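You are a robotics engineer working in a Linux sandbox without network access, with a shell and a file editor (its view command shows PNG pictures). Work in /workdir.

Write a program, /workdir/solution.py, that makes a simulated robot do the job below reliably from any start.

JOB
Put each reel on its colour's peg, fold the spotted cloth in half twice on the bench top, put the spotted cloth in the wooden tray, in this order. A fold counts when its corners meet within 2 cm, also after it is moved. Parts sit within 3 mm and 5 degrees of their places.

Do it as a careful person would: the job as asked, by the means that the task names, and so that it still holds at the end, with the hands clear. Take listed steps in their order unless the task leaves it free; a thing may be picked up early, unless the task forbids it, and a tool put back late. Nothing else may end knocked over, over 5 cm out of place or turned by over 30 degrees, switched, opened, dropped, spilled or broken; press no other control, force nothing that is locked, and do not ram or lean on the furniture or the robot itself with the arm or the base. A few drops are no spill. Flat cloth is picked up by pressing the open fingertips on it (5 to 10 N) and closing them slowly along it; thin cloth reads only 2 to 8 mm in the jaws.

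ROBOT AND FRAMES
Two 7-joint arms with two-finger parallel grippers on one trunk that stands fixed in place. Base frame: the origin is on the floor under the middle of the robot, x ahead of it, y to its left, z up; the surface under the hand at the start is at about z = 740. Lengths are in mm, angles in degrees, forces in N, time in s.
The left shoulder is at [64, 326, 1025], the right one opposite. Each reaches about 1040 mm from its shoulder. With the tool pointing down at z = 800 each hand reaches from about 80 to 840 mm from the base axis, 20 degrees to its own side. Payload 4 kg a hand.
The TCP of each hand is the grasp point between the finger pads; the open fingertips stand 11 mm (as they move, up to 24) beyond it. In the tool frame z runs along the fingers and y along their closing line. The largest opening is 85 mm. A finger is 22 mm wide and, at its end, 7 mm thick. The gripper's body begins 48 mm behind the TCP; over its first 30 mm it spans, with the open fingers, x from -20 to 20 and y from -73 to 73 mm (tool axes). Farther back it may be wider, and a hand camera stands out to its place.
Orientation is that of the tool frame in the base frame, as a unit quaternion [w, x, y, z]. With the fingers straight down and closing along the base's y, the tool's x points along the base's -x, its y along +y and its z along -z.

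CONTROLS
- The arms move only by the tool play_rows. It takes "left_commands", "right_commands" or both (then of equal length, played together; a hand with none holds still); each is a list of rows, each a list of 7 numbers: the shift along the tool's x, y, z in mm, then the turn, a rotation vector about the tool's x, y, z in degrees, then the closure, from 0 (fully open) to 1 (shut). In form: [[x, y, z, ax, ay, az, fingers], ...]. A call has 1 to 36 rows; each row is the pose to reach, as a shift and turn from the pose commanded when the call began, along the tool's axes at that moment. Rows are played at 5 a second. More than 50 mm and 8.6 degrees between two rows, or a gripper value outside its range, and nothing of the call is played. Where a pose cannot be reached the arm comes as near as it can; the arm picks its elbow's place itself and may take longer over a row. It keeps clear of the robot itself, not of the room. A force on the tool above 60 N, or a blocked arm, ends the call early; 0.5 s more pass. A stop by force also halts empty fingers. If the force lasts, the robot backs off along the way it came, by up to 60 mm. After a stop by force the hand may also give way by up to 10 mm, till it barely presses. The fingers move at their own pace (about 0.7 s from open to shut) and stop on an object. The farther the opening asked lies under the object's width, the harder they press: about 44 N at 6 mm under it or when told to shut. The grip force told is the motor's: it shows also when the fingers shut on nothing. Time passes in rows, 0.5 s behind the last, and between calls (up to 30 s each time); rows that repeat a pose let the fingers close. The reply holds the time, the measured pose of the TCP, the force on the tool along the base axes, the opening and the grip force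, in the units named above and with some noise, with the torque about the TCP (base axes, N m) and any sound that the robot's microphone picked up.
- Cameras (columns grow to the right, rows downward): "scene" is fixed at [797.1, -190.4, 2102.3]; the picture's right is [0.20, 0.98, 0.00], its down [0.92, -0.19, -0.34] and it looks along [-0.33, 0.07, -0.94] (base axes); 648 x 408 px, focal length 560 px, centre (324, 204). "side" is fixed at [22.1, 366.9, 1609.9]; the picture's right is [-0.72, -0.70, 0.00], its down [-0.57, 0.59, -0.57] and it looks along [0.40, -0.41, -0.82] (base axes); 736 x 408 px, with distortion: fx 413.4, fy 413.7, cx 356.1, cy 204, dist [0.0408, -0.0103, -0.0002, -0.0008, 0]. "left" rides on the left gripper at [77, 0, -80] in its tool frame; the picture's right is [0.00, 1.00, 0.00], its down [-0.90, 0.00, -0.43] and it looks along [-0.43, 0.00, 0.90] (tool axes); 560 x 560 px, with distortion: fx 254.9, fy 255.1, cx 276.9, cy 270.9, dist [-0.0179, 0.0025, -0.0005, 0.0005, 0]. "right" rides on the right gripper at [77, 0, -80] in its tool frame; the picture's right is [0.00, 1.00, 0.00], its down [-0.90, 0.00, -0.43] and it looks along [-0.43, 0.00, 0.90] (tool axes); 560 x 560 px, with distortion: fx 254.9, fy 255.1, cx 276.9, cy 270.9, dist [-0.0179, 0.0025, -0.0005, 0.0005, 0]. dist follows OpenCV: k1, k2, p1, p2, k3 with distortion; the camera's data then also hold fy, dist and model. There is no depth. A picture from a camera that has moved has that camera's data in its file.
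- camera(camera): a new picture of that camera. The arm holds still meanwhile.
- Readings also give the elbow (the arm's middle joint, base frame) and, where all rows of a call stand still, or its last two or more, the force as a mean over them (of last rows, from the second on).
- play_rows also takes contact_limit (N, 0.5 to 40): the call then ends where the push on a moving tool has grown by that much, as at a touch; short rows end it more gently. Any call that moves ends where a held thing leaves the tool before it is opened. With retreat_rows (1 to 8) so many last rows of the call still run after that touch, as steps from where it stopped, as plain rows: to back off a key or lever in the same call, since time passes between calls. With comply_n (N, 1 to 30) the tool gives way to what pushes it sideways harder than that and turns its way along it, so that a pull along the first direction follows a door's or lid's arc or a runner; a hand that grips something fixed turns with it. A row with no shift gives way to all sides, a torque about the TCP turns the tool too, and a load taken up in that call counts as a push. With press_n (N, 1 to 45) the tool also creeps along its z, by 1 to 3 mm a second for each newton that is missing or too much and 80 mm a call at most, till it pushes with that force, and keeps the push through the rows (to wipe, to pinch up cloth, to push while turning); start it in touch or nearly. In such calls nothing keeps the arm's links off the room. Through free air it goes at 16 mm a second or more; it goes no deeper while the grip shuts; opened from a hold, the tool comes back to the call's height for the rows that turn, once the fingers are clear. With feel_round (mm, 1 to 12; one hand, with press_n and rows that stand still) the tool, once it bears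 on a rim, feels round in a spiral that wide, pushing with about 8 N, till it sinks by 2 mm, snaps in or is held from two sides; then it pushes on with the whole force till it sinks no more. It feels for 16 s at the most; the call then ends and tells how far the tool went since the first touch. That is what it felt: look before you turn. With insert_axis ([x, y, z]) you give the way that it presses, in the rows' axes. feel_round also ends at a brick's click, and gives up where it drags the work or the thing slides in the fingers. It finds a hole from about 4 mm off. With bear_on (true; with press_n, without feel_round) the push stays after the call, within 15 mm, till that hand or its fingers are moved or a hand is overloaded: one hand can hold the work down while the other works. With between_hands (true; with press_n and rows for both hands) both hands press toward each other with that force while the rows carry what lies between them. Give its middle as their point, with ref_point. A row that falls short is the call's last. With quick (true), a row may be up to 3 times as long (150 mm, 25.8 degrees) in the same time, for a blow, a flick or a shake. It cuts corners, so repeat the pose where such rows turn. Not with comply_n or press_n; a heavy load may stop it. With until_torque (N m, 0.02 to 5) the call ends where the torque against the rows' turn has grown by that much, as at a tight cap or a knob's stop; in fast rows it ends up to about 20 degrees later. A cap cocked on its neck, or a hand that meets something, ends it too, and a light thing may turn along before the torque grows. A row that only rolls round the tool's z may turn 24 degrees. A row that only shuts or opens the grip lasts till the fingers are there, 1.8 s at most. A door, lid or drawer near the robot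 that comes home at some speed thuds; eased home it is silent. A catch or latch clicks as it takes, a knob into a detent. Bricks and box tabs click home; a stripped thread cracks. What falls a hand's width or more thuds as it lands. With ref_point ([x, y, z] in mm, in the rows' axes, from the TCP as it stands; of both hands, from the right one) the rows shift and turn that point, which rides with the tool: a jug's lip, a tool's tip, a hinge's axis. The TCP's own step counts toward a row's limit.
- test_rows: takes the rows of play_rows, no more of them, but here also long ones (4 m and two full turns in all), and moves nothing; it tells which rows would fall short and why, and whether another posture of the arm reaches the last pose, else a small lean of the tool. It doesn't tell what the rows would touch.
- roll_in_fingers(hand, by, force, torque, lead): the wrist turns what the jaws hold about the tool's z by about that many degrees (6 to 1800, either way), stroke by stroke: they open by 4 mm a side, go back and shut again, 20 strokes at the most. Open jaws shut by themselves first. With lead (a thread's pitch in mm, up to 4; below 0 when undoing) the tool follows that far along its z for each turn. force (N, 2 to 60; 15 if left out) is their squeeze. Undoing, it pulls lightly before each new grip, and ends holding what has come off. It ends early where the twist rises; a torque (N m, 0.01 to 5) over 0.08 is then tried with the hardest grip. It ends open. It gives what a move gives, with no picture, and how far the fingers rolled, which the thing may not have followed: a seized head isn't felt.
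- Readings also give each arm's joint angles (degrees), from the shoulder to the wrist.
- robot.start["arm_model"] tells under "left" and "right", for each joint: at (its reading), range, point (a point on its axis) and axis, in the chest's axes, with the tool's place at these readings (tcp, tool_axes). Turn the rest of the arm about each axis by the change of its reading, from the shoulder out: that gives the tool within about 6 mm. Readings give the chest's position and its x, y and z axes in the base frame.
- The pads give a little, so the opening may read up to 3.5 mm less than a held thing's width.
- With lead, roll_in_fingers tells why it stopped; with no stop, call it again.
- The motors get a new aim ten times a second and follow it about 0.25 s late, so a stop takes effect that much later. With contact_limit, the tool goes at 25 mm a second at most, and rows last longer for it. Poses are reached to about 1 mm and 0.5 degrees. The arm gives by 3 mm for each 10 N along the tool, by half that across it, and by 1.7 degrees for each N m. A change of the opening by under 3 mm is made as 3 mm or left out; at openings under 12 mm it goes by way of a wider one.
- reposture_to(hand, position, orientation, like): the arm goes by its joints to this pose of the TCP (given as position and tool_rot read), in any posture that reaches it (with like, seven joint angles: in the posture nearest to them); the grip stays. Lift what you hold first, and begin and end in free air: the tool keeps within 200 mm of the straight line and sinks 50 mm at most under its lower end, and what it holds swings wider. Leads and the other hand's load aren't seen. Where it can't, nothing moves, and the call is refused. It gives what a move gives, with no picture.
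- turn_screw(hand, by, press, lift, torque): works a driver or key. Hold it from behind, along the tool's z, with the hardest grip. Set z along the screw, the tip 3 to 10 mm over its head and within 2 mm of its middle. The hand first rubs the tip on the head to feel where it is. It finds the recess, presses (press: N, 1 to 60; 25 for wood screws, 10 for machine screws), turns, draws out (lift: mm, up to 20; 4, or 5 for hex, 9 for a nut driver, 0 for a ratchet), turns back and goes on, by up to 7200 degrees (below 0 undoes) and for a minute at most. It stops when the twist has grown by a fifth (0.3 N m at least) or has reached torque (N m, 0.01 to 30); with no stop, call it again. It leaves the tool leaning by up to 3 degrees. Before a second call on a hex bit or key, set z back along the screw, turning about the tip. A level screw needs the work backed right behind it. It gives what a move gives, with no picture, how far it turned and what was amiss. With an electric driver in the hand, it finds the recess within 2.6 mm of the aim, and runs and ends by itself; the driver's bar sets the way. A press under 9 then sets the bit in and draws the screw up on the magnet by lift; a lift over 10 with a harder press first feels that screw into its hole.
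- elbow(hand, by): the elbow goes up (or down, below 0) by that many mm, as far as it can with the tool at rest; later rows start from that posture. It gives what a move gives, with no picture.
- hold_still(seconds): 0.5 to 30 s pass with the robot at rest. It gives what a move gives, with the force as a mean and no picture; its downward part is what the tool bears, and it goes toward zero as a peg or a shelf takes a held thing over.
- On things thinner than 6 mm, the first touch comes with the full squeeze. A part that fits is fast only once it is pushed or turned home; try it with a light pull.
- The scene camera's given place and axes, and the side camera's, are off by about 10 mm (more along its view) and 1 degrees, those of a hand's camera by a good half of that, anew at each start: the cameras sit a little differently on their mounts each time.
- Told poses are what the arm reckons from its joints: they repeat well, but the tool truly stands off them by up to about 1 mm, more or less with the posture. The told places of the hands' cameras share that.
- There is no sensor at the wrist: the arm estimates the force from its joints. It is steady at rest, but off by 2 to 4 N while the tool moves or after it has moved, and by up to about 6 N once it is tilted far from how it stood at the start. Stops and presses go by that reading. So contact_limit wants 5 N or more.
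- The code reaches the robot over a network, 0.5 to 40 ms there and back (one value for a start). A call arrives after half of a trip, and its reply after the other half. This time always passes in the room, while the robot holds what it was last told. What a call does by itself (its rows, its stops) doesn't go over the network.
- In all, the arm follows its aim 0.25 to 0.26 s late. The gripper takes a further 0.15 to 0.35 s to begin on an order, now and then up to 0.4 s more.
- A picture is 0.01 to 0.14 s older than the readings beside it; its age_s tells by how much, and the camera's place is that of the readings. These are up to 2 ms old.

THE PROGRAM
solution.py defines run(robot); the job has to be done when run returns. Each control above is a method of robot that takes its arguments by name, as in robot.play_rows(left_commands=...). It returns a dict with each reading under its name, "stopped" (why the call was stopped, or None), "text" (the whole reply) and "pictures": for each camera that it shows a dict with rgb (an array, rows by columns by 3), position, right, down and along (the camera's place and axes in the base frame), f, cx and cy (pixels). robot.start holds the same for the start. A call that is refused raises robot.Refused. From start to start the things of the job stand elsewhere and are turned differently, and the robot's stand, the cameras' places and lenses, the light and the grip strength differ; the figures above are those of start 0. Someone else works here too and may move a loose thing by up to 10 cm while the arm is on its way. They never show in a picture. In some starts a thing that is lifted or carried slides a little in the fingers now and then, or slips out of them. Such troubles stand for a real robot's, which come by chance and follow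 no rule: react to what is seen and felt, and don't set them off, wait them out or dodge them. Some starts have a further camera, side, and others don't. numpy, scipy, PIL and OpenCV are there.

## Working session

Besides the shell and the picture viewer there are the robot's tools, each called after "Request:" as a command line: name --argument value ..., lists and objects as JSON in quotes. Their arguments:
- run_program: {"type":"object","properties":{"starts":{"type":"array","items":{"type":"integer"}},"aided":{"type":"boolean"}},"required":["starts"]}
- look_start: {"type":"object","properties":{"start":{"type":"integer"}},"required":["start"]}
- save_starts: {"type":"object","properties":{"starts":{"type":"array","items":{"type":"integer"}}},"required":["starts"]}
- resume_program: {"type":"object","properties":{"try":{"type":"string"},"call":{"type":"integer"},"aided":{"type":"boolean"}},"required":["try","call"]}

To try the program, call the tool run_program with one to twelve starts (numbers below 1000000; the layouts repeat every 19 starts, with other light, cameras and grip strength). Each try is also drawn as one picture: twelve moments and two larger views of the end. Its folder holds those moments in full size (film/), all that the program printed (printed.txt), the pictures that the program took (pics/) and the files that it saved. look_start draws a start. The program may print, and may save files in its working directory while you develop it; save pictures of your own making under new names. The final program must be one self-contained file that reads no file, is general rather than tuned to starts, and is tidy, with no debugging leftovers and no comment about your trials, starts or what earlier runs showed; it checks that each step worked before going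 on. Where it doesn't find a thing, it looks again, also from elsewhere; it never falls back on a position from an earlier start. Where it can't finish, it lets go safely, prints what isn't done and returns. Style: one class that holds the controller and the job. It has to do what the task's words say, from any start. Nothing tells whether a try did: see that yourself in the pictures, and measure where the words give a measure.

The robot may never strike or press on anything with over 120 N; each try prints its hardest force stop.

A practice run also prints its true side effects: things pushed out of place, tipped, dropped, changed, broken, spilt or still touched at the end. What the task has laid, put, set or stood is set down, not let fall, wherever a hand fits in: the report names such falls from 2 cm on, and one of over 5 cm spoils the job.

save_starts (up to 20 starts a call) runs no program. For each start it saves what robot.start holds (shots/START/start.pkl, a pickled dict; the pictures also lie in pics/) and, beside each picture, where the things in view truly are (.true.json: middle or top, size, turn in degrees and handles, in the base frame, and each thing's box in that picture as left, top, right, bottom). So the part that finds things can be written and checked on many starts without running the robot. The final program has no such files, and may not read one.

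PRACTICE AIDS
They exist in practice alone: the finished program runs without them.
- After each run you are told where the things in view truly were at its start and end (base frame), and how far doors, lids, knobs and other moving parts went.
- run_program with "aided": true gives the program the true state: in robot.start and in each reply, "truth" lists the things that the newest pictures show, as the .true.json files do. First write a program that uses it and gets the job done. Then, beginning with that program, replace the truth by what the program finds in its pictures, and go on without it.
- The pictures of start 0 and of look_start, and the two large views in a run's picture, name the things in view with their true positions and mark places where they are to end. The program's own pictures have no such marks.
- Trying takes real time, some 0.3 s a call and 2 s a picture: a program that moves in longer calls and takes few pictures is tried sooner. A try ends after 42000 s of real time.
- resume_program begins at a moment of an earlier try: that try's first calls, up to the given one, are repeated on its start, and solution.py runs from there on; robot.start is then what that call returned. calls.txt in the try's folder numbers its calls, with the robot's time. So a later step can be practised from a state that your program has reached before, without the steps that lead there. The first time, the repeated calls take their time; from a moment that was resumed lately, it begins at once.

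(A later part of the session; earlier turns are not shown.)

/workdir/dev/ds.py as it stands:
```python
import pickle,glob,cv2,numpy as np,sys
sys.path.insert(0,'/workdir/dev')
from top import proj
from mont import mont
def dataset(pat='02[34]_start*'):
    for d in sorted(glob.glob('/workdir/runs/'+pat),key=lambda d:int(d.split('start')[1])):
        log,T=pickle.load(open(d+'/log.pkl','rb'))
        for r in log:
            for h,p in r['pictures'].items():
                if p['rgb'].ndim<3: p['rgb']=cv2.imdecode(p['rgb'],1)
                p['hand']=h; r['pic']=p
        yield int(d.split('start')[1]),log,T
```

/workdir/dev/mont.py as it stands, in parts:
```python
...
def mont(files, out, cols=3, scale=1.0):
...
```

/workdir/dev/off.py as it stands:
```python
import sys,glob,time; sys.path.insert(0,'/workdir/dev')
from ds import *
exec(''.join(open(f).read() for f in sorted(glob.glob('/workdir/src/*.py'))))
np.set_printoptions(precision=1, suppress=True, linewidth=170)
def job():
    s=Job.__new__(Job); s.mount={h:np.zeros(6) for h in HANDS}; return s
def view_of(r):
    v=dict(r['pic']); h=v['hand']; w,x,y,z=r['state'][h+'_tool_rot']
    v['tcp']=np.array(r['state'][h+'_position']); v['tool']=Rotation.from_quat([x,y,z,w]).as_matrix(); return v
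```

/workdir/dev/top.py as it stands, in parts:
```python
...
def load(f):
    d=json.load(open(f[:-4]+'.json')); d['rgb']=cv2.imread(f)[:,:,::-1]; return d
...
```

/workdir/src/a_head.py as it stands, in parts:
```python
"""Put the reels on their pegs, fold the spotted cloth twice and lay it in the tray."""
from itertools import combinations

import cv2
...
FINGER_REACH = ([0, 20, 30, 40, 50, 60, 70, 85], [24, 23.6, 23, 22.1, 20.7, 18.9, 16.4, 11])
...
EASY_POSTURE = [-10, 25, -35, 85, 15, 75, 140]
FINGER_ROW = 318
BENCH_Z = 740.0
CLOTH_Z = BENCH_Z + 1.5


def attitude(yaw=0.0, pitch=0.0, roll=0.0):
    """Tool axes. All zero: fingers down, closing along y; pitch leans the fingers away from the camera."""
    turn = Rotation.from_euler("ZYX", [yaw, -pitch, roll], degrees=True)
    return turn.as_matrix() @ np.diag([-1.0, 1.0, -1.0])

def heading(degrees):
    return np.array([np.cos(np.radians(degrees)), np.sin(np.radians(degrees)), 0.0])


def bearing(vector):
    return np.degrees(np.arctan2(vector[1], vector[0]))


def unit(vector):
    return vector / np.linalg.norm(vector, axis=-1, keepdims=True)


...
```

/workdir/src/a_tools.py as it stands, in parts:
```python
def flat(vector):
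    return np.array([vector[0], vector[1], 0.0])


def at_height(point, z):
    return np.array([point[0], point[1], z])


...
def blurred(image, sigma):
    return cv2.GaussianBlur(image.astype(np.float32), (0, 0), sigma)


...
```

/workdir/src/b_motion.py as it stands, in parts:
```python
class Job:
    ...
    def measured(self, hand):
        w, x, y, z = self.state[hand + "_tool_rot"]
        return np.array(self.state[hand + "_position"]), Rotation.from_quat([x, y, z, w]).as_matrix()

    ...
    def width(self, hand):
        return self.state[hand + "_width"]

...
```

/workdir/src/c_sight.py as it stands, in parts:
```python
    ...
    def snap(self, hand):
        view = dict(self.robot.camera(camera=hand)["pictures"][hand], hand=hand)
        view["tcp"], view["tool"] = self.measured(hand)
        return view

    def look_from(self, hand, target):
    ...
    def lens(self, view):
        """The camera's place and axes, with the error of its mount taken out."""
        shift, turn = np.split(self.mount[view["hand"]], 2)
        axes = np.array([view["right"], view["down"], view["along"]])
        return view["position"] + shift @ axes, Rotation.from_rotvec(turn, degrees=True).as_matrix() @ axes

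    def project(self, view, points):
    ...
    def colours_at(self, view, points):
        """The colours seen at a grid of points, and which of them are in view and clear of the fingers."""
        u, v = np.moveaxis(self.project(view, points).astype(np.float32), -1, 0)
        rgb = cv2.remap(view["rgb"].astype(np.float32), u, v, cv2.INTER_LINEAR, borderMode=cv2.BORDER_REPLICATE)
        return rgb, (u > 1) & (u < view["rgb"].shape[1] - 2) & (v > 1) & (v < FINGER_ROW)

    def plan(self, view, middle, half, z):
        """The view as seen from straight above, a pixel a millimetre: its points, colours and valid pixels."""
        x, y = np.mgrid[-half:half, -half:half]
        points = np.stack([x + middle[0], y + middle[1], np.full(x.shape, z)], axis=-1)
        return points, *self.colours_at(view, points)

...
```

View /workdir/view/a.png

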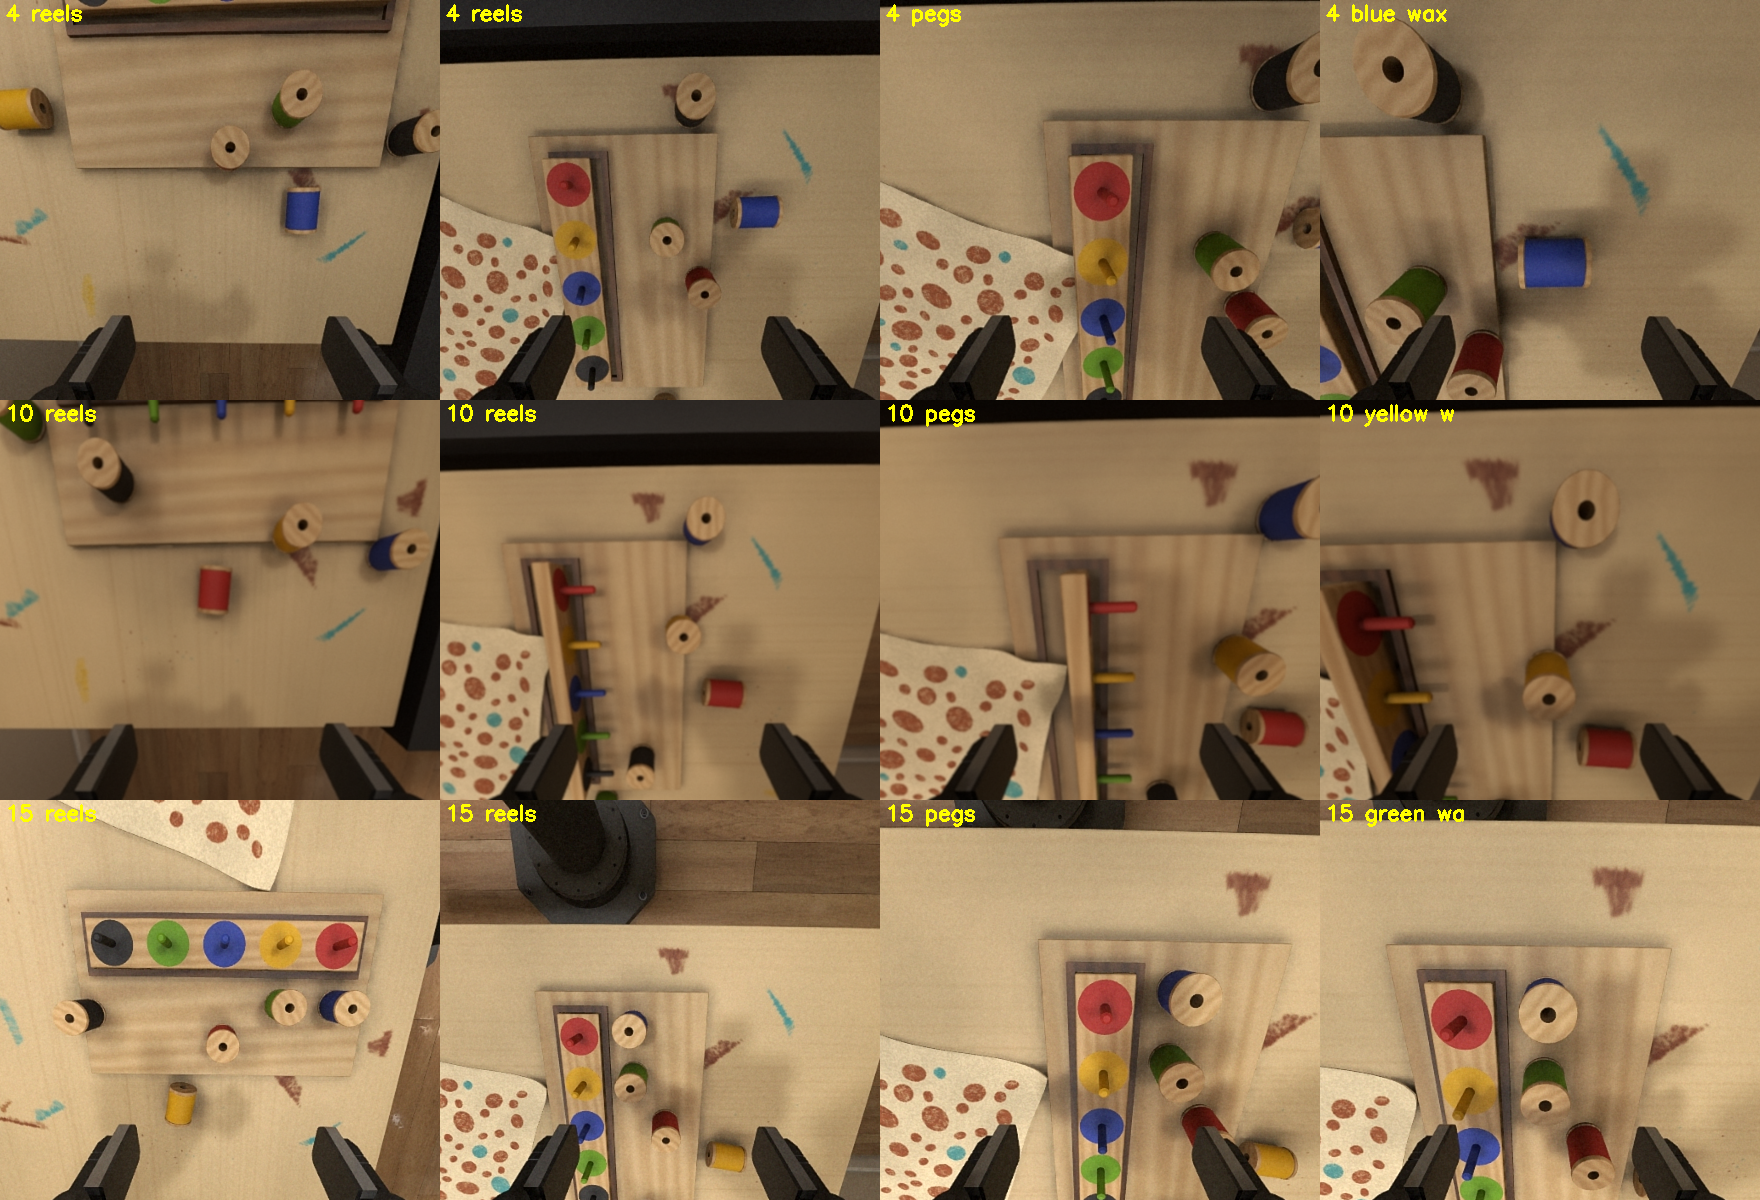

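```bash
cd /workdir && python3 - <<'E'
exec(open('/workdir/dev/off.py').read())
M=pickle.load(open('/workdir/exp/mounts.pkl','rb'))
from collections import defaultdict
D=defaultdict(list); cols=['red','yellow','blue','green','black']; ims=[]
for st,log,T in dataset():
    s=job(); s.mount=M[st]
    for r in log[11:16]:
        v=view_of(r); img=v['rgb'].astype(np.float32); top=img[:318].reshape(-1,3); l=top.sum(1)
        wood=np.median(top[l>np.percentile(l,50)],0); F=np.log((blurred(img,.6)+4)/(wood+4)); cam=s.lens(v)[0]
        def add(name,P):
            uv=s.project(v,P).round().astype(int); ok=(uv>0).all(1)&(uv[:,0]<559)&(uv[:,1]<318)
            if ok.sum()>3:
                f=F[uv[ok,1],uv[ok,0]]; D[name].append(np.median(np.c_[f[:,0]-f[:,1],f[:,2]-f[:,1],f.max(1)],0))
        A=np.radians(np.arange(0,360,20)); U=np.c_[np.cos(A),np.sin(A),0*A]
        b=np.array(T['reel board']['centre'])
        for t in r['truth']:
            if 'thread reel' in t['name']:
                c=np.array(t['centre']); n=t['name'].split()[0]
                if t['tilt']==0:
                    d=unit(cam-c); add(n+' side',np.concatenate([c+U[U@d>.4]*15+Z*z for z in (-8,0,8)]).reshape(-1,3)); add('top',c+Z*20+U*10); add('bore',c+Z*20+U*1.2)
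                elif t['tilt']>80: add(n+' lying',c+Z*12+U*5)
        if st not in (4,10,16):
            for k,n in enumerate(cols): add(n+' disc',np.array([b[0]-96+48*k,b[1]-40,763.5])+U*12)
            add('fence',np.array([[b[0]+x,b[1]-40+y,754] for x in range(-100,100,10) for y in (-24,24)]))
            add('board',np.array([[b[0]+x,b[1]+70,749] for x in range(-100,100,10)]))
            if r is log[14] and st in (1,8,15):
                pts,rgb,valid=s.plan(v,b+[-72,-40,0],55,763); ims.append(cv2.resize(rgb[:,:,::-1].clip(0,255).astype(np.uint8),None,fx=4,fy=4,interpolation=cv2.INTER_CUBIC))
np.set_printoptions(precision=2)
for k in sorted(D): a=np.array(D[k]); print(k.ljust(13),len(a),'R/G',np.percentile(a[:,0],[3,50,97]),'B/G',np.percentile(a[:,1],[3,50,97]),'max',np.percentile(a[:,2],[3,50,97]))
mont(ims,'/workdir/view/a.png',3,1)
E
```

```text
black disc    30 R/G [-0.12 -0.11 -0.07] B/G [0.21 0.24 0.26] max [-1.1  -0.88 -0.8 ]
black side    24 R/G [0.03 0.07 0.13] B/G [-0.12 -0.02  0.06] max [-2.1  -1.91 -1.61]
blue disc     31 R/G [-0.31 -0.29 -0.26] B/G [0.83 0.89 0.93] max [-0.29  0.03  0.11]
blue lying    18 R/G [-0.37 -0.33 -0.3 ] B/G [0.94 0.99 1.03] max [-0.05  0.08  0.18]
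blue side     13 R/G [-0.25 -0.23 -0.18] B/G [0.8  0.88 0.9 ] max [-0.78 -0.67 -0.52]
board         43 R/G [0.03 0.06 0.08] B/G [-0.09 -0.06 -0.03] max [-0.39 -0.15 -0.07]
bore          129 R/G [0.07 0.23 0.4 ] B/G [-0.65 -0.38 -0.06] max [-1.98 -1.43 -0.34]
fence         50 R/G [0.05 0.07 0.12] B/G [0.01 0.1  0.13] max [-0.85 -0.69 -0.5 ]
green disc    21 R/G [-0.46 -0.45 -0.41] B/G [-0.79 -0.73 -0.69] max [-0.27 -0.23 -0.15]
green lying   6 R/G [-0.49 -0.48 -0.45] B/G [-1.12 -1.   -0.89] max [-0.27 -0.21 -0.11]
green side    16 R/G [-0.38 -0.36 -0.31] B/G [-1.42 -1.28 -1.11] max [-1.27 -0.94 -0.71]
red disc      30 R/G [0.79 0.82 0.85] B/G [0.17 0.18 0.2 ] max [-0.23 -0.17 -0.11]
red lying     8 R/G [0.88 0.93 1.  ] B/G [0.13 0.16 0.18] max [-0.27 -0.2  -0.08]
red side      24 R/G [0.91 1.07 1.13] B/G [-0.26 -0.11 -0.03] max [-1.13 -0.83 -0.63]
top           131 R/G [0.04 0.07 0.11] B/G [-0.13 -0.08 -0.05] max [-0.21 -0.05  0.06]
yellow disc   40 R/G [0.12 0.13 0.16] B/G [-0.86 -0.79 -0.73] max [-0.25 -0.06  0.05]
yellow lying  8 R/G [0.13 0.14 0.16] B/G [-1.15 -1.01 -0.95] max [-0.11  0.06  0.12]
yellow side   18 R/G [0.23 0.27 0.32] B/G [-1.62 -1.47 -1.25] max [-0.86 -0.63 -0.39]
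```

View /workdir/view/a.png

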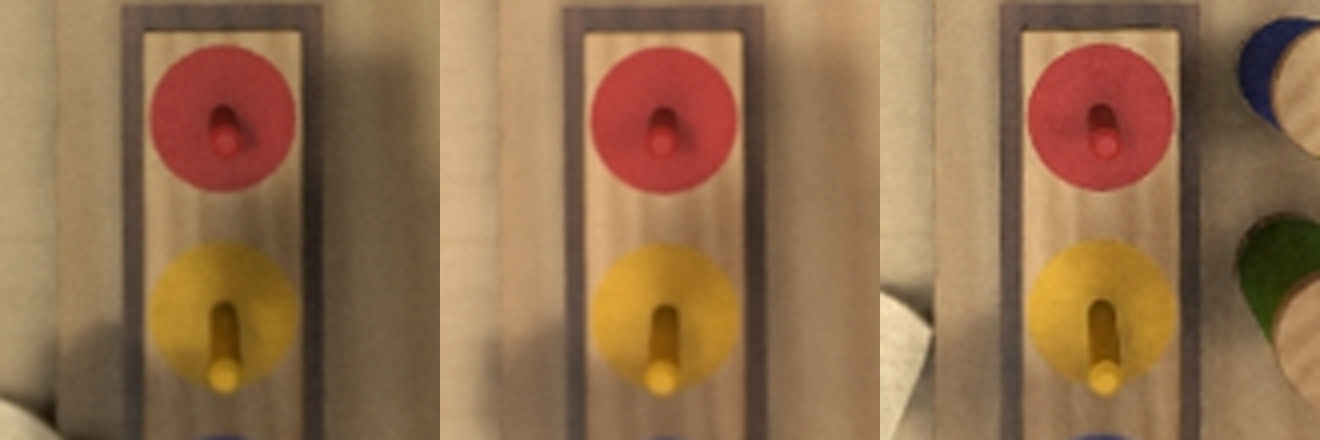

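```bash
cd /workdir && cat >> src/a_tools.py <<'E'


def above(values, limit, width=0.16):
    return np.clip(0.5 + (values - limit) / width, 0, 1)


def colour_maps(rgb, valid):
    """How much each pixel looks like each of the COLOURS, and how dark it is, measured against the wood."""
    light = rgb.sum(2)
    wood = np.median(rgb[valid & (light > np.percentile(light[valid], 60))], axis=0)
    level = np.log((blurred(rgb, 0.7) + 4) / (wood + 4))
    warm, cool, bright = level[..., 0] - level[..., 1], level[..., 2] - level[..., 1], level.max(2)
    coloured = [above(warm, 0.58, 0.25) * above(cool, -0.55),
                above(0.65 * bright - cool, 0.45, 0.25) * above(warm, -0.06) * above(-warm, -0.5),
                above(cool, 0.52, 0.25) * above(warm, -0.6),
                above(-warm, 0.16) * above(-cool, 0.3)]
    black = np.maximum(above(-bright, 1.15, 0.4), above(-bright, 0.5) * above(cool - warm, 0.2, 0.12))
    black *= above(cool, -0.3) * (1 - np.max(coloured, axis=0))
    return np.dstack([*coloured, black, above(-bright, 0.8, 0.9)]).astype(np.float32)


def ring(radius, z, count, normal, area, channel, gain, cost):
    """Samples of a surface: point, normal (None: outward), area, map, and the score gain * map - cost."""
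    around = np.array([heading(a) for a in (np.arange(count) + 0.37 * (z + radius)) * 360 / count])
    normals = around if normal is None else np.tile(normal, (count, 1))
    return np.c_[around * radius + z * Z, normals, np.tile([area / count, channel, gain, cost], (count, 1))]


def reel_shape(colour):
    channel = COLOURS.index(colour)
    band = 2 * np.pi * REEL_RADIUS * 3.4
    parts = [ring(REEL_RADIUS, z, 22, None, band, channel, 2, 1) for z in np.linspace(-15.3, 15.3, 10)]
    for end in (-1, 1):
        z = end * REEL_LENGTH / 2
        parts += [ring(1.5, z, 4, end * Z, 100, DARK, 1, 0), ring(3.2, z, 10, end * Z, 200, DARK, 1, 0),
                  ring(5.5, z, 14, end * Z, 300, DARK, -1, 0),
                  ring(13, z, 16, end * Z, 300, channel, -1, 0)]
    return np.concatenate(parts)


def peg_shape(colour):
    """A peg on its coloured disc, from the disc's middle."""
    channel = COLOURS.index(colour)
    parts = [ring(r, 0, 24, Z, 2 * np.pi * r * 2.5, channel, 2, 1) for r in (12, 14.5, 17)]
    parts += [ring(3.5, z, 8, None, 2 * 66, channel, 2, 1) for z in np.linspace(4.5, 28.5, 9)]
    return np.concatenate([*parts, ring(2, PEG_LENGTH, 5, Z, 2 * 30, channel, 2, 1)])


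def stand_shape():
    offsets = np.eye(10)[0] * PEG_PITCH
    return np.concatenate([peg_shape(colour) + (k - 2) * offsets for k, colour in enumerate(COLOURS)])


def standing_on(axis):
    """The least turn that brings z onto an axis."""
    return Rotation.align_vectors([axis], [Z])[0]
E
python3 - <<'E'
p='/workdir/src/a_head.py'; s=open(p).read()
s=s.replace("FINGER_ROW = 318\n","").replace("CLOTH_Z = BENCH_Z + 1.5\n",'''CLOTH_Z = BENCH_Z + 1.5
COLOURS = ("red", "yellow", "blue", "green", "black")
DARK = len(COLOURS)
REEL_RADIUS, REEL_LENGTH = 15.0, 40.0
PEG_PITCH, PEG_LENGTH = 48.0, 30.0
DISC_Z = BENCH_Z + 23.3
''')
open(p,'w').write(s)
p='/workdir/src/c_sight.py'; s=open(p).read()
s=s.replace('''        view["tcp"], view["tool"] = self.measured(hand)
        return view
''','''        view["valid"] = self.clear_of_fingers(view, *self.measured(hand), self.width(hand))
        return view

    def clear_of_fingers(self, view, tcp, axes, opening):
        hidden = np.zeros(view["rgb"].shape[:2], np.uint8)
        inner, tip = opening / 2 - 3, np.interp(opening, *FINGER_REACH) + 5
        edges = ((inner, tip), (inner + 18, tip), (inner + 32, tip - 40), (95, -45), (inner - 8, -25), (0, -45))
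        for side in (-1, 1):
            finger = np.array([[x, side * y, z] for x in (-17, 17) for y, z in edges[:5]])
            pixels = self.project(view, tcp + finger @ axes.T).round().astype(np.int32)
            cv2.fillConvexPoly(hidden, cv2.convexHull(pixels), 1)
        hidden[np.flatnonzero(hidden.any(1))[0] + 130:] = 1
        hidden[[0, 1]] = hidden[:, [0, 1, -2, -1]] = 1
        return hidden == 0
''')
s=s.replace('''        return rgb, (u > 1) & (u < view["rgb"].shape[1] - 2) & (v > 1) & (v < FINGER_ROW)
''','''        return rgb, cv2.remap(view["valid"].astype(np.uint8), u, v, cv2.INTER_NEAREST) > 0
''')
open(p,'w').write(s)
p='/workdir/dev/off.py'; s=open(p).read()
s=s.replace("as_matrix(); return v","as_matrix()\n    v['valid']=job().clear_of_fingers(v,v['tcp'],v['tool'],r['state'][h+'_width']); return v")
open(p,'w').write(s)
E
cat > src/d_parts.py <<'E'

    # ------------------------------------------------------------------ seeing the reels and the stand

    def maps(self, view):
        if "maps" not in view:
            view["maps"] = colour_maps(view["rgb"].astype(np.float32), view["valid"])
        return view["maps"]

    def agreement(self, shape, views, places, turns):
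        """For each pose of a shape: the score of its surface in the views, and the best score it could have."""
        points = places[:, None] + shape[:, :3] @ turns.transpose(0, 2, 1)
        normals = shape[:, 3:6] @ turns.transpose(0, 2, 1)
        area, channel, gain, cost = shape[:, 6:].T
        score, most = np.zeros((2, len(places)))
        for view in views:
            u, v = np.moveaxis(self.project(view, points).astype(np.float32), -1, 0)
            seen = cv2.remap(view["valid"].astype(np.uint8), u, v, cv2.INTER_NEAREST)
            weight = area * seen * np.sum(normals * unit(self.lens(view)[0] - places)[:, None], axis=2).clip(0)
            values = cv2.remap(self.maps(view), u, v, cv2.INTER_LINEAR)[:, np.arange(len(shape)), channel.astype(int)]
            score += np.sum(weight * (gain * values - cost), axis=1)
            most += weight @ (gain - cost).clip(0)
        return score, most

    def fit(self, shape, views, place, turn, spread, rounds=12):
        """Shift and turn a shape till it agrees best with the views; spread is in mm and degrees, base axes."""
        rng = np.random.default_rng(0)
        mean, covariance = np.zeros(6), np.diag(np.square(spread))
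        for _ in range(rounds):
            tries = np.r_[[mean], rng.multivariate_normal(mean, covariance, 119)]
            turns = Rotation.from_rotvec(tries[:, 3:], degrees=True) * turn
            score, most = self.agreement(shape, views, place + tries[:, :3], turns.as_matrix())
            best = tries[np.argsort(-score)[:16]]
            covariance = 0.25 * covariance + 0.75 * (best - mean).T @ (best - mean) / len(best)
            mean = best.mean(0)
        place, turn = place + mean[:3], Rotation.from_rotvec(mean[3:], degrees=True) * turn
        score, most = self.agreement(shape, views, place[None], turn.as_matrix()[None])
        return Part(place, turn, score[0], score[0] / max(most[0], 300))

    def likely_places(self, views, channel, middle, half, z, count, avoid=()):
        """Where on a level the views agree on a patch of a colour of about a reel's size."""
        x, y = np.mgrid[-half:half:2, -half:half:2]
        points = np.stack([x + middle[0], y + middle[1], np.full(x.shape, z)], axis=-1)
        votes = np.zeros(x.shape)
        for view in views:
            u, v = np.moveaxis(self.project(view, points).astype(np.float32), -1, 0)
            colour = cv2.remap(self.maps(view)[..., channel] * view["valid"], u, v, cv2.INTER_LINEAR)
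            votes += (blurred(colour, 4) - 2 * blurred(colour, 14)).clip(0)
        places = []
        for place in avoid:
            votes[np.linalg.norm((points - place)[..., :2], axis=2) < 24] = 0
        while len(places) < count and votes.max() > 0.08:
            places.append(points[np.unravel_index(votes.argmax(), votes.shape)])
            votes[np.linalg.norm(points - places[-1], axis=2) < 30] = 0
        return places

    def best_fit(self, shape, views, guesses, spread, keep=2):
        """Fit a shape from the most promising of some poses."""
        places, turns = zip(*guesses)
        score, _ = self.agreement(shape, views, np.array(places), np.array([t.as_matrix() for t in turns]))
        fits = [self.fit(shape, views, places[k], turns[k], spread, 16) for k in np.argsort(-score)[:keep]]
        return max(fits, key=lambda part: part.score)

    def find_stand(self, views, middle):
        """The stand, upright or tipped, with its x from the first colour's peg to the last one's; or None."""
        spots = [self.likely_places(views, k, middle, 400, DISC_Z, 3) for k in range(4)]
        guesses = []
        for k, n in combinations(range(4), 2):
            for a, b in product(spots[k], spots[n]):
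                if abs(np.linalg.norm(b - a) - (n - k) * PEG_PITCH) < 14:
                    for roll in (0, -90, 90):
                        turn = Rotation.from_euler("ZX", [bearing(b - a), roll], degrees=True)
                        place = (a + b) / 2 + (2 - (k + n) / 2) * PEG_PITCH * unit(b - a)
                        guesses.append((place + bool(roll) * (8 * Z - 10 * turn.apply(Z)), turn))
        if not guesses:
            return None
        stand = self.best_fit(stand_shape(), views, guesses, [4, 4, 4, 6, 2, 2], keep=3)
        return stand if stand.fit > 0.35 else None

    def find_reel(self, colour, views, middle, half, avoid=()):
        """A reel, standing or lying, with its z along the bore; or None."""
        shape, reels = reel_shape(colour), []
        turns = [Rotation.identity(), *(standing_on(heading(a)) for a in range(0, 180, 20))]
        shifts = [np.array(s) for s in product((-10, -5, 0, 5, 10), (-10, -5, 0, 5, 10), (-6, 0, 7))]
        for place in self.likely_places(views, COLOURS.index(colour), middle, half, BENCH_Z + 21, 3, avoid):
            for some in (turns[:1], turns[1:]):
                guesses = [(place + shift, turn) for shift in shifts for turn in some]
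                reels.append(self.best_fit(shape, views, guesses, [3, 3, 3, 7, 7, 7], keep=1))
        reels = [reel for reel in reels if reel.fit > 0.4 and BENCH_Z + 8 < reel.place[2] < BENCH_Z + 70]
        return max(reels, key=lambda reel: reel.fit * reel.score, default=None)
E
python3 - <<'E'
p='/workdir/src/a_head.py'; s=open(p).read()
s=s.replace("from itertools import combinations\n","from collections import namedtuple\nfrom itertools import combinations, product\n").replace("DISC_Z = BENCH_Z + 23.3\n",'DISC_Z = BENCH_Z + 23.3\n\nPart = namedtuple("Part", "place turn score fit")\n')
open(p,'w').write(s)
E
cat > dev/t2.py <<'E'
exec(open('/workdir/dev/off.py').read())
M=pickle.load(open('/workdir/exp/mounts.pkl','rb'))
for st,log,T in dataset():
    s=job(); s.mount=M[st]; t0=time.time()
    views=[view_of(log[k]) for k in (11,12,13)]; TT={}
    for k in (0,11,12,13): TT.update({t['name']:t for t in log[k]['truth']})
    S=s.find_stand(views,np.array([430,150,0])); t1=time.time()
    b=np.array(TT['reel board']['centre'])
    print(st,'stand',S and ((S.place-b)[:2],S.place[2].round(1),S.turn.as_euler('ZYX',degrees=True),round(S.fit,2)),'t %.1f'%(t1-t0))
    pegs=[S.place+S.turn.apply([(k-2)*48,0,h]) for k in range(5) for h in (0,15)]
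    out=[]
    for c in COLOURS:
        r=s.find_reel(c,views,S.place+Y*60,330,pegs); t=TT[c+' waxed thread reel']
        if r is None: out.append(f'{c} NONE'); continue
        a=r.turn.apply(Z); out.append(f"{c} {r.place-t['centre']} {np.degrees(np.arccos(abs(a[2]))):.0f}/{t['tilt']} {r.fit:.2f}")
    print('   ',' | '.join(out),'t %.1f'%(time.time()-t1))
E
python3 dev/t2.py
```

```text
0 stand (array([ -1.8, -39.5]), np.float64(760.8), array([0. , 0. , 2.2]), np.float64(0.82)) t 1.0
    red [-1.   1.6 -1.8] 4/0 0.59 | yellow [-0.7  0.4 -1.9] 3/0 0.54 | blue [-0.9 -0.6 -1.8] 86/90 0.71 | green [-1.2  0.8  0.7] 3/0 0.63 | black [-1.4  1.2 -1.7] 2/0 0.58 t 2.0
1 stand (array([ -0.6, -43.4]), np.float64(758.8), array([ -0.7,   2.6, -51.6]), np.float64(0.66)) t 1.0
    red [70.3  0.   8.8] 45/90 0.65 | yellow NONE | blue [-1.7 -0.7  0.7] 8/0 0.52 | green [-0.5  0.6 -0.8] 16/18 0.62 | black [-265.1   24.1  -11.7] 78/0 0.98 t 2.3
2 stand (array([ -1.1, -38.8]), np.float64(764.6), array([-0.6,  0.2,  5.1]), np.float64(0.71)) t 1.0
    red [-0.4  2.4  2.7] 4/0 0.42 | yellow [-169.4  -87.3  -18.8] 88/0 0.65 | blue NONE | green [159.4 -54.5  -0.6] 46/0 0.76 | black [ 143.  -100.4  -16.1] 82/0 0.45 t 2.3
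4 stand (array([  1.5, -45.8]), np.float64(767.7), array([ 1.3,  0.2, -9. ]), np.float64(0.78)) t 1.0
    red [ -97.6 -125.    -6.1] 59/0 0.72 | yellow [0.4 1.4 0.3] 86/90 0.73 | blue [-0.7 -1.4 -0.4] 84/90 0.74 | green [103.  -87.8   4.4] 42/0 0.79 | black [-1.4 -2.5  0.3] 4/0 0.70 t 2.8
7 stand (array([ -0.6, -39.9]), np.float64(762.5), array([-0.6,  0.3,  2.1]), np.float64(0.79)) t 1.0
    red [ 0.8 -0.1 -2. ] 87/90 0.68 | yellow [-144.5  -82.9   -2.4] 46/0 0.60 | blue [1.6 0.6 2.2] 6/0 0.56 | green [ 1.2 -0.7 -0.8] 86/90 0.74 | black [-0.5  0.7 -0.5] 3/0 0.59 t 2.3
8 stand (array([  0.6, -39.9]), np.float64(762.5), array([0.3, 0.2, 4.3]), np.float64(0.74)) t 1.0
    red [0.3 1.1 0.6] 4/0 0.47 | yellow [-216.3  -70.6   -5.4] 86/90 0.68 | blue [-0.6 -0.8 -1.1] 86/90 0.77 | green [ 142.9 -110.4   -2.2] 45/0 0.79 | black [-342.7 -191.   -15.1] 59/0 1.00 t 2.5
10 stand (array([ -0.5, -25.1]), np.float64(772.2), array([  1.4,   0.8, -94.9]), np.float64(0.63)) t 1.0
    red [-0.1 -1.2 -1.2] 84/90 0.70 | yellow NONE | blue [-1.5 -0.4  3.6] 7/0 0.52 | green [ 0.5 -1.3  2.2] 6/0 0.55 | black [-299.7  206.3   -7.3] 50/0 0.98 t 2.6
14 stand (array([ -1. , -39.6]), np.float64(764.2), array([-0.3,  0.3,  3. ]), np.float64(0.75)) t 1.0
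    red [-0.7  1.5  2.3] 4/0 0.46 | yellow [-171.   -87.4  -18.3] 84/0 0.66 | blue [0.9 1.5 0.8] 85/91 0.77 | green [108.  -89.   -2.5] 49/0 0.73 | black [-279.2  -72.7  -15.9] 71/0 0.98 t 2.6
15 stand (array([ -0.1, -39.8]), np.float64(762.4), array([0. , 0.4, 1.4]), np.float64(0.78)) t 1.0
    red [-0.1  1.1  0.1] 3/0 0.54 | yellow [-0.6 -0.2 -1.7] 87/90 0.66 | blue [106.7 -55.4  -5.7] 53/0 0.72 | green [-1.  -0.3  0.2] 4/0 0.48 | black [-433.7  147.3   -7.4] 75/0 0.99 t 2.6
16 stand (array([ -0.6, -46.8]), np.float64(766.5), array([ -1.1,   1.1, -15.8]), np.float64(0.74)) t 1.0
    red [-0.2  1.6  0. ] 3/0 0.49 | yellow [-167.3  -94.6  -16.4] 88/0 0.71 | blue [175.1 -13.5  12. ] 57/90 0.74 | green [ 0.5 -0.5 -2.3] 84/90 0.74 | black [-254.9 -207.2  -15. ] 56/0 1.00 t 2.8
18 stand (array([ -1.1, -38.9]), np.float64(762.8), array([-0.5,  0.2,  2.7]), np.float64(0.78)) t 1.0
    red [-1.   2.   1.1] 3/0 0.52 | yellow [-0.9  0.5 -0. ] 88/90 0.66 | blue [-0.7  2.5  2.6] 5/0 0.59 | green [-63.4 -70.1  -3.2] 53/0 0.78 | black [-240.5  109.4  -20.7] 70/0 0.98 t 2.6
22 stand (array([  0.5, -40.5]), np.float64(766.1), array([ 0.3, -0.1,  7.6]), np.float64(0.79)) t 1.0
    red [ 0.6 -0.   3. ] 3/0 0.50 | yellow [-205.     4.2    0.8] 90/0 0.64 | blue [-1.2 -1.   0.2] 87/90 0.78 | green [ 122.1 -143.5   -6.4] 88/0 0.75 | black [ 41.5 -89.4 -16.1] 88/0 0.61 t 2.8
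28 stand (array([  0.3, -39.7]), np.float64(763.7), array([-0. ,  0.5,  2.1]), np.float64(0.81)) t 1.0
    red [-0.2  1.4  0.9] 3/0 0.60 | yellow [-171.1  -70.2   -2.4] 48/0 0.65 | blue [ 134.7 -112.4   -5.9] 57/0 0.74 | green [109.5 -88.9  -3. ] 52/0 0.78 | black [-300.   -43.9   13.4] 82/0 0.96 t 2.7
```

```bash
cd /workdir && cat > /tmp/t.py <<'E'
exec(open('/workdir/dev/off.py').read())
M=pickle.load(open('/workdir/exp/mounts.pkl','rb')); ims=[]; ims2=[]
PAL=np.array([[0,0,255],[0,220,255],[255,60,0],[0,200,0],[255,0,255]],np.float32)
for st,log,T in dataset():
    if st not in (1,2,15): continue
    s=job(); s.mount=M[st]
    for k in (11,13):
        v=view_of(log[k]); m=s.maps(v); im=v['rgb'][:,:,::-1].copy(); im[~v['valid']]//=3
        mm=(m[...,:5]@PAL+m[...,5:]*60).clip(0,255).astype(np.uint8); mm[~v['valid']]=128
        ims.append(np.hstack([im[:470,60:500],mm[:470,60:500]]))
mont(ims,'/workdir/view/a.png',2,1)
E
python3 /tmp/t.py
```

```text
(no output)
```

View /workdir/view/a.png

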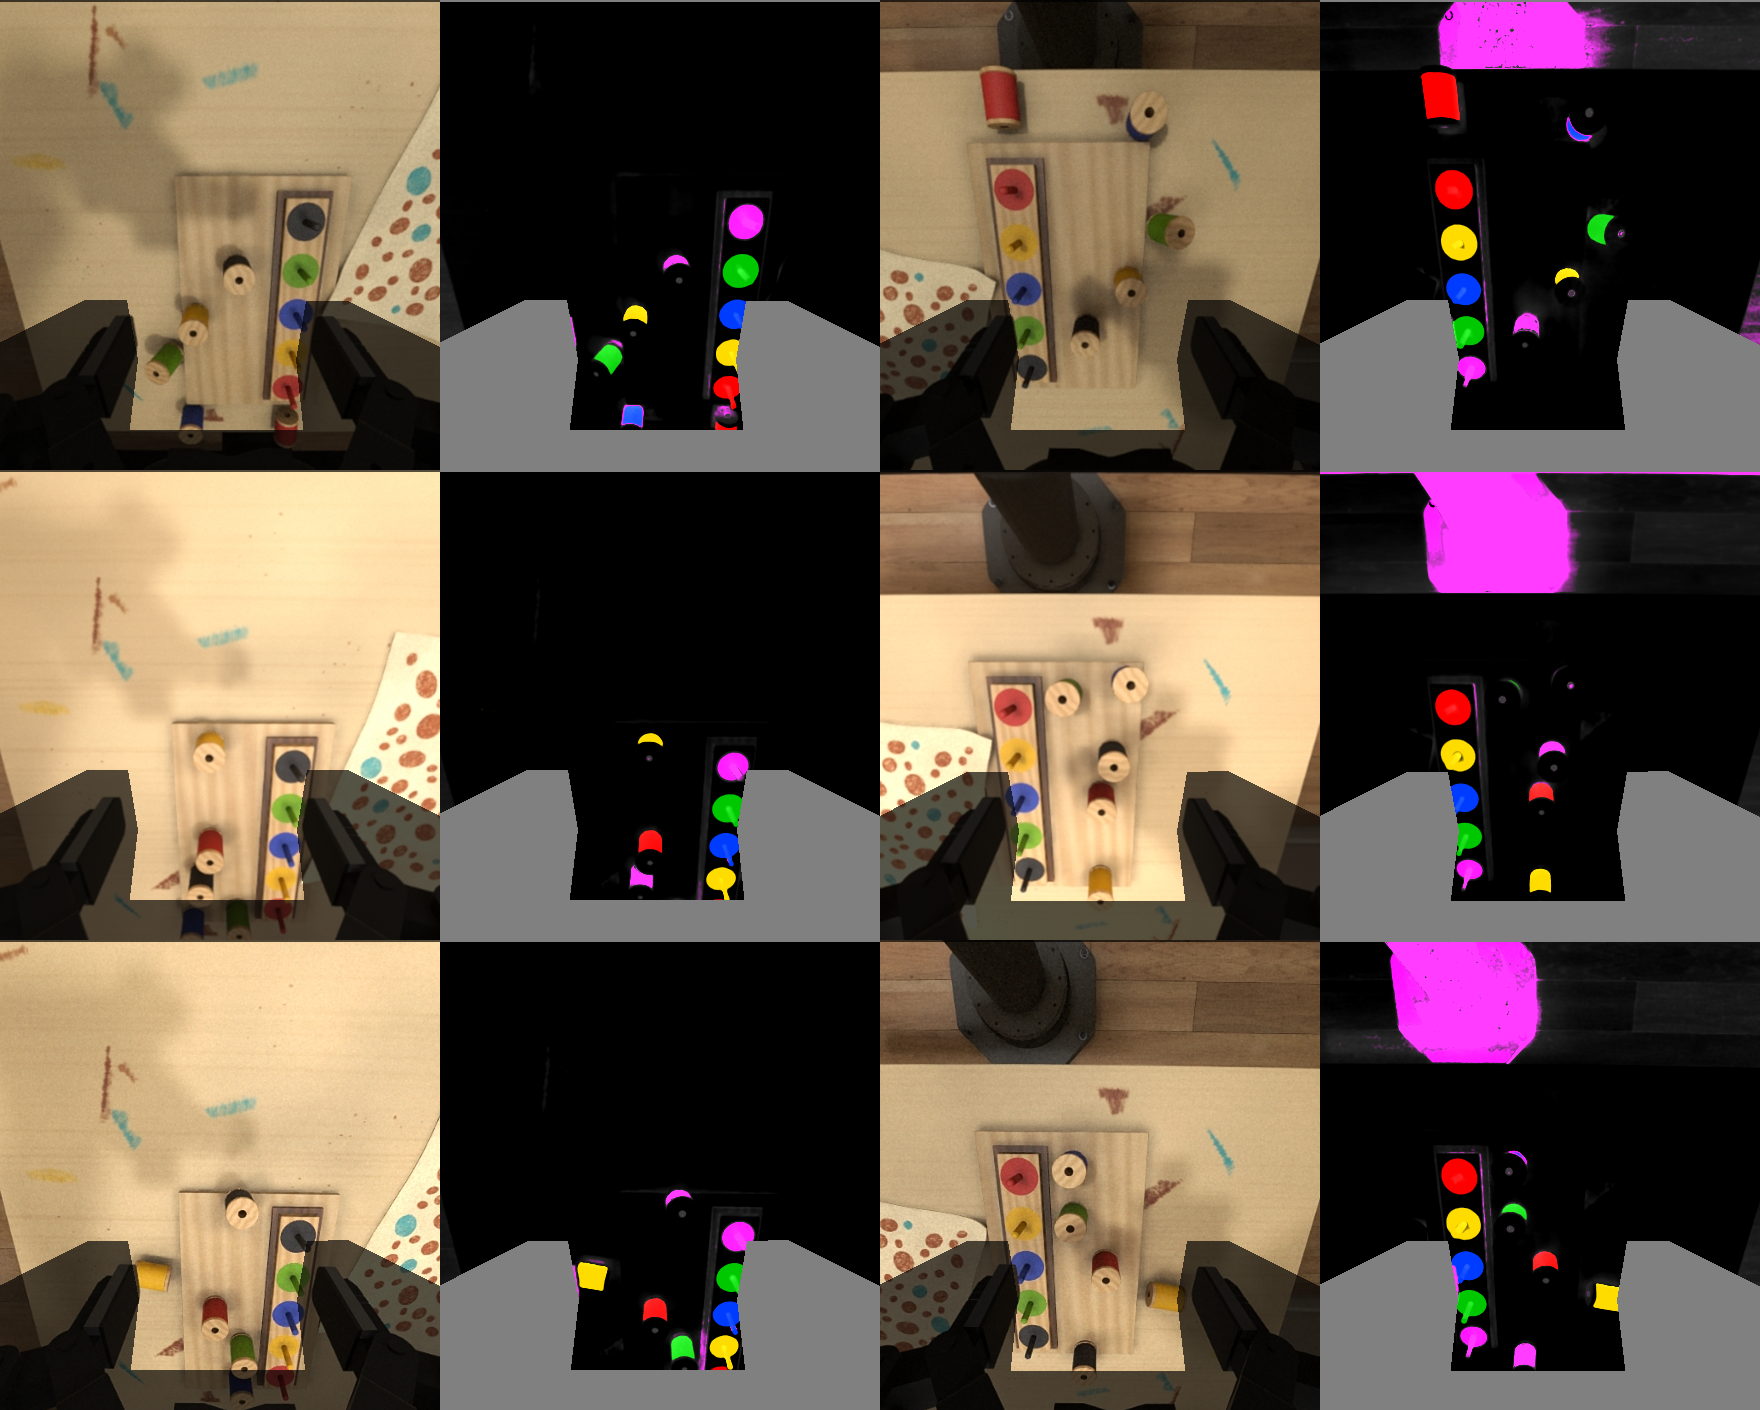

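```bash
cd /workdir && python3 - <<'E'
p='/workdir/src/a_tools.py'; s=open(p).read()
s=s.replace("above(-bright, 0.8, 0.9)]","above(-bright, 0.7, 0.8)]")
s=s.replace('''        parts += [ring(1.5, z, 4, end * Z, 100, DARK, 1, 0), ring(3.2, z, 10, end * Z, 200, DARK, 1, 0),
                  ring(5.5, z, 14, end * Z, 300, DARK, -1, 0),
''','''        parts += [ring(1.5, z, 4, end * Z, 150, DARK, 1, 0), ring(3.2, z, 10, end * Z, 350, DARK, 1, 0),
                  ring(5.5, z, 14, end * Z, 500, DARK, -1, 0),
''')
a=s.index('    parts = [ring(r, 0, 24, Z'); b=s.index('def stand_shape')
s=s[:a]+'''    parts = [ring(17, 0, 24, Z, 400, channel, 1, 0), ring(19.5, 0, 24, Z, 400, channel, -1, 0)]
    for radius, top, gain in ((2.0, PEG_LENGTH - 1, 1), (6.5, PEG_LENGTH + 3, -1)):
        parts += [ring(radius, z, 8, None, 150, channel, gain, 0) for z in np.linspace(top - 18, top, 6)]
    return np.concatenate(parts)


'''+s[b:]
open(p,'w').write(s)
p='/workdir/src/c_sight.py'; s=open(p).read()
s=s.replace("inner, tip = opening / 2 - 3,","inner, tip = opening / 2 - 7,").replace("(95, -45), (inner - 8, -25), (0, -45))","(95, -45), (inner - 2, -25))").replace("edges[:5]","edges").replace("(inner + 18, tip), (inner + 32, tip - 40)","(inner + 22, tip)")
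open(p,'w').write(s)
p='/workdir/src/d_parts.py'; s=open(p).read()
s=s.replace('''    def likely_places(self, views, channel, middle, half, z, count, avoid=()):''','''    def likely_places(self, views, channel, middle, half, z):''')
s=s.replace("2 * blurred(colour, 14)","2.6 * blurred(colour, 14)").replace('''        for place in avoid:
            votes[np.linalg.norm((points - place)[..., :2], axis=2) < 24] = 0
''','').replace("len(places) < count","len(places) < 3").replace("DISC_Z, 3)","DISC_Z)").replace("stand.fit > 0.35","stand.fit > 0.2")
a=s.index('    def find_reel')
s=s[:a]+'''    def without_stand(self, view):
        """The view with the discs and pegs blanked, since they have the reels' colours."""
        self.maps(view)
        hidden = np.zeros(view["valid"].shape, np.uint8)
        for k, (radius, top) in product(range(5), ((21, 0), (6, PEG_LENGTH + 2))):
            points = [[(k - 2) * PEG_PITCH, 0, z] + radius * heading(a) for z in (0, top) for a in range(0, 360, 20)]
            pixels = self.project(view, self.stand.place + self.stand.turn.apply(points))
            cv2.fillConvexPoly(hidden, cv2.convexHull(pixels.round().astype(np.int32)), 1)
        return dict(view, valid=view["valid"] & (hidden == 0))

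    def settled(self, colour, views, reel):
        """Refit a reel that nearly stands or nearly lies as doing so exactly."""
        axis = reel.turn.apply(Z) * np.sign(reel.turn.apply(Z)[2])
        if axis[2] > np.cos(np.radians(11)):
            return self.fit(reel_shape(colour), views, reel.place, standing_on(Z), [1, 1, 1, 0, 0, 0], 8)
        if axis[2] < np.sin(np.radians(11)):
            return self.fit(reel_shape(colour), views, reel.place, standing_on(flat(axis)), [1, 1, 1, 0, 0, 3], 8)
        return reel._replace(turn=standing_on(axis))

    def plausible(self, views, reel):
        """Whether a fitted reel matches the views, at a height where it can rest, with pale wood around it."""
        halo = ring(34, 0, 24, Z, 1000, DARK, -1, -1)
        pale, _ = self.agreement(halo, views, at_height(reel.place, BENCH_Z)[None], np.eye(3)[None])
        seen, _ = self.agreement(halo * ([1] * 8 + [0, 1]), views, at_height(reel.place, BENCH_Z)[None], np.eye(3)[None])
        return reel.fit > 0.35 and BENCH_Z + 8 < reel.place[2] < BENCH_Z + 70 and pale[0] > 0.6 * seen[0]

    def find_reel(self, colour, views, middle, half):
        """A loose reel, standing or lying, with its z along the bore; or None."""
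        shape, reels = reel_shape(colour), []
        turns = [Rotation.identity(), *(standing_on(heading(a)) for a in range(0, 180, 20))]
        shifts = [np.array(s) for s in product((-10, -5, 0, 5, 10), (-10, -5, 0, 5, 10), (-6, 0, 7))]
        for place in self.likely_places(views, COLOURS.index(colour), middle, half, BENCH_Z + 21):
            for some in (turns[:1], turns[1:]):
                guesses = [(place + shift, turn) for shift in shifts for turn in some]
                reels.append(self.best_fit(shape, views, guesses, [3, 3, 3, 7, 7, 7], keep=1))
        reels = [reel for reel in reels if self.plausible(views, reel)]
        return self.settled(colour, views, max(reels, key=lambda reel: reel.fit * reel.score)) if reels else None
'''
open(p,'w').write(s)
p='/workdir/dev/t2.py'; s=open(p).read()
s=s.replace("    pegs=[S.place+S.turn.apply([(k-2)*48,0,h]) for k in range(5) for h in (0,15)]\n","    s.stand=S; views=[s.without_stand(v) for v in views]\n").replace(",330,pegs)",",330)").replace("S and ((S.place-b)[:2],S.place[2].round(1),S.turn.as_euler('ZYX',degrees=True),round(S.fit,2))","(S.place-b)[:2],S.place[2].round(1),S.turn.as_euler('ZYX',degrees=True),round(S.fit,2)")
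open(p,'w').write(s)
E
python3 dev/t2.py
```

```text
0 stand [ -1.8 -39.3] 762.1 [-0.3  0.  -0.4] 0.56 t 1.0
    red [-0.6  0.4 -2.1] 0/0 0.58 | yellow [-1.8  0.1 -1.7] 0/0 0.56 | blue [-0.9 -0.  -1.3] 90/90 0.63 | green [0.2 0.8 0.5] 0/0 0.64 | black [-1.1  0.7 -1.9] 0/0 0.61 t 2.3
1 stand [  0.2 -37.7] 770.4 [ -1.3   3.8 -47.9] 0.33 t 1.0
    red [ 0.4 -2.6 -0.4] 90/90 0.62 | yellow [-0.4  0.   0.4] 0/0 0.43 | blue [-0.9 -0.2 -1.9] 0/0 0.39 | green [-0.6  0.6 -0.6] 16/18 0.63 | black [-0.2 -0.2 -0.7] 0/0 0.50 t 2.4
2 stand [ -1.2 -38.8] 765.5 [-0.8  0.3 -0.1] 0.5 t 0.9
    red [-0.2  1.6  2.6] 0/0 0.42 | yellow [-1.3  0.8  2.7] 0/0 0.41 | blue [0.2 2.4 2.7] 0/0 0.35 | green [-0.6  1.9  3.7] 0/0 0.33 | black NONE t 1.7Traceback (most recent call last):
  File "/workdir/dev/t2.py", line 9, in <module>
    print(st,'stand',(S.place-b)[:2],S.place[2].round(1),S.turn.as_euler('ZYX',degrees=True),round(S.fit,2),'t %.1f'%(t1-t0))
                      ^^^^^^^
AttributeError: 'NoneType' object has no attribute 'place'
```

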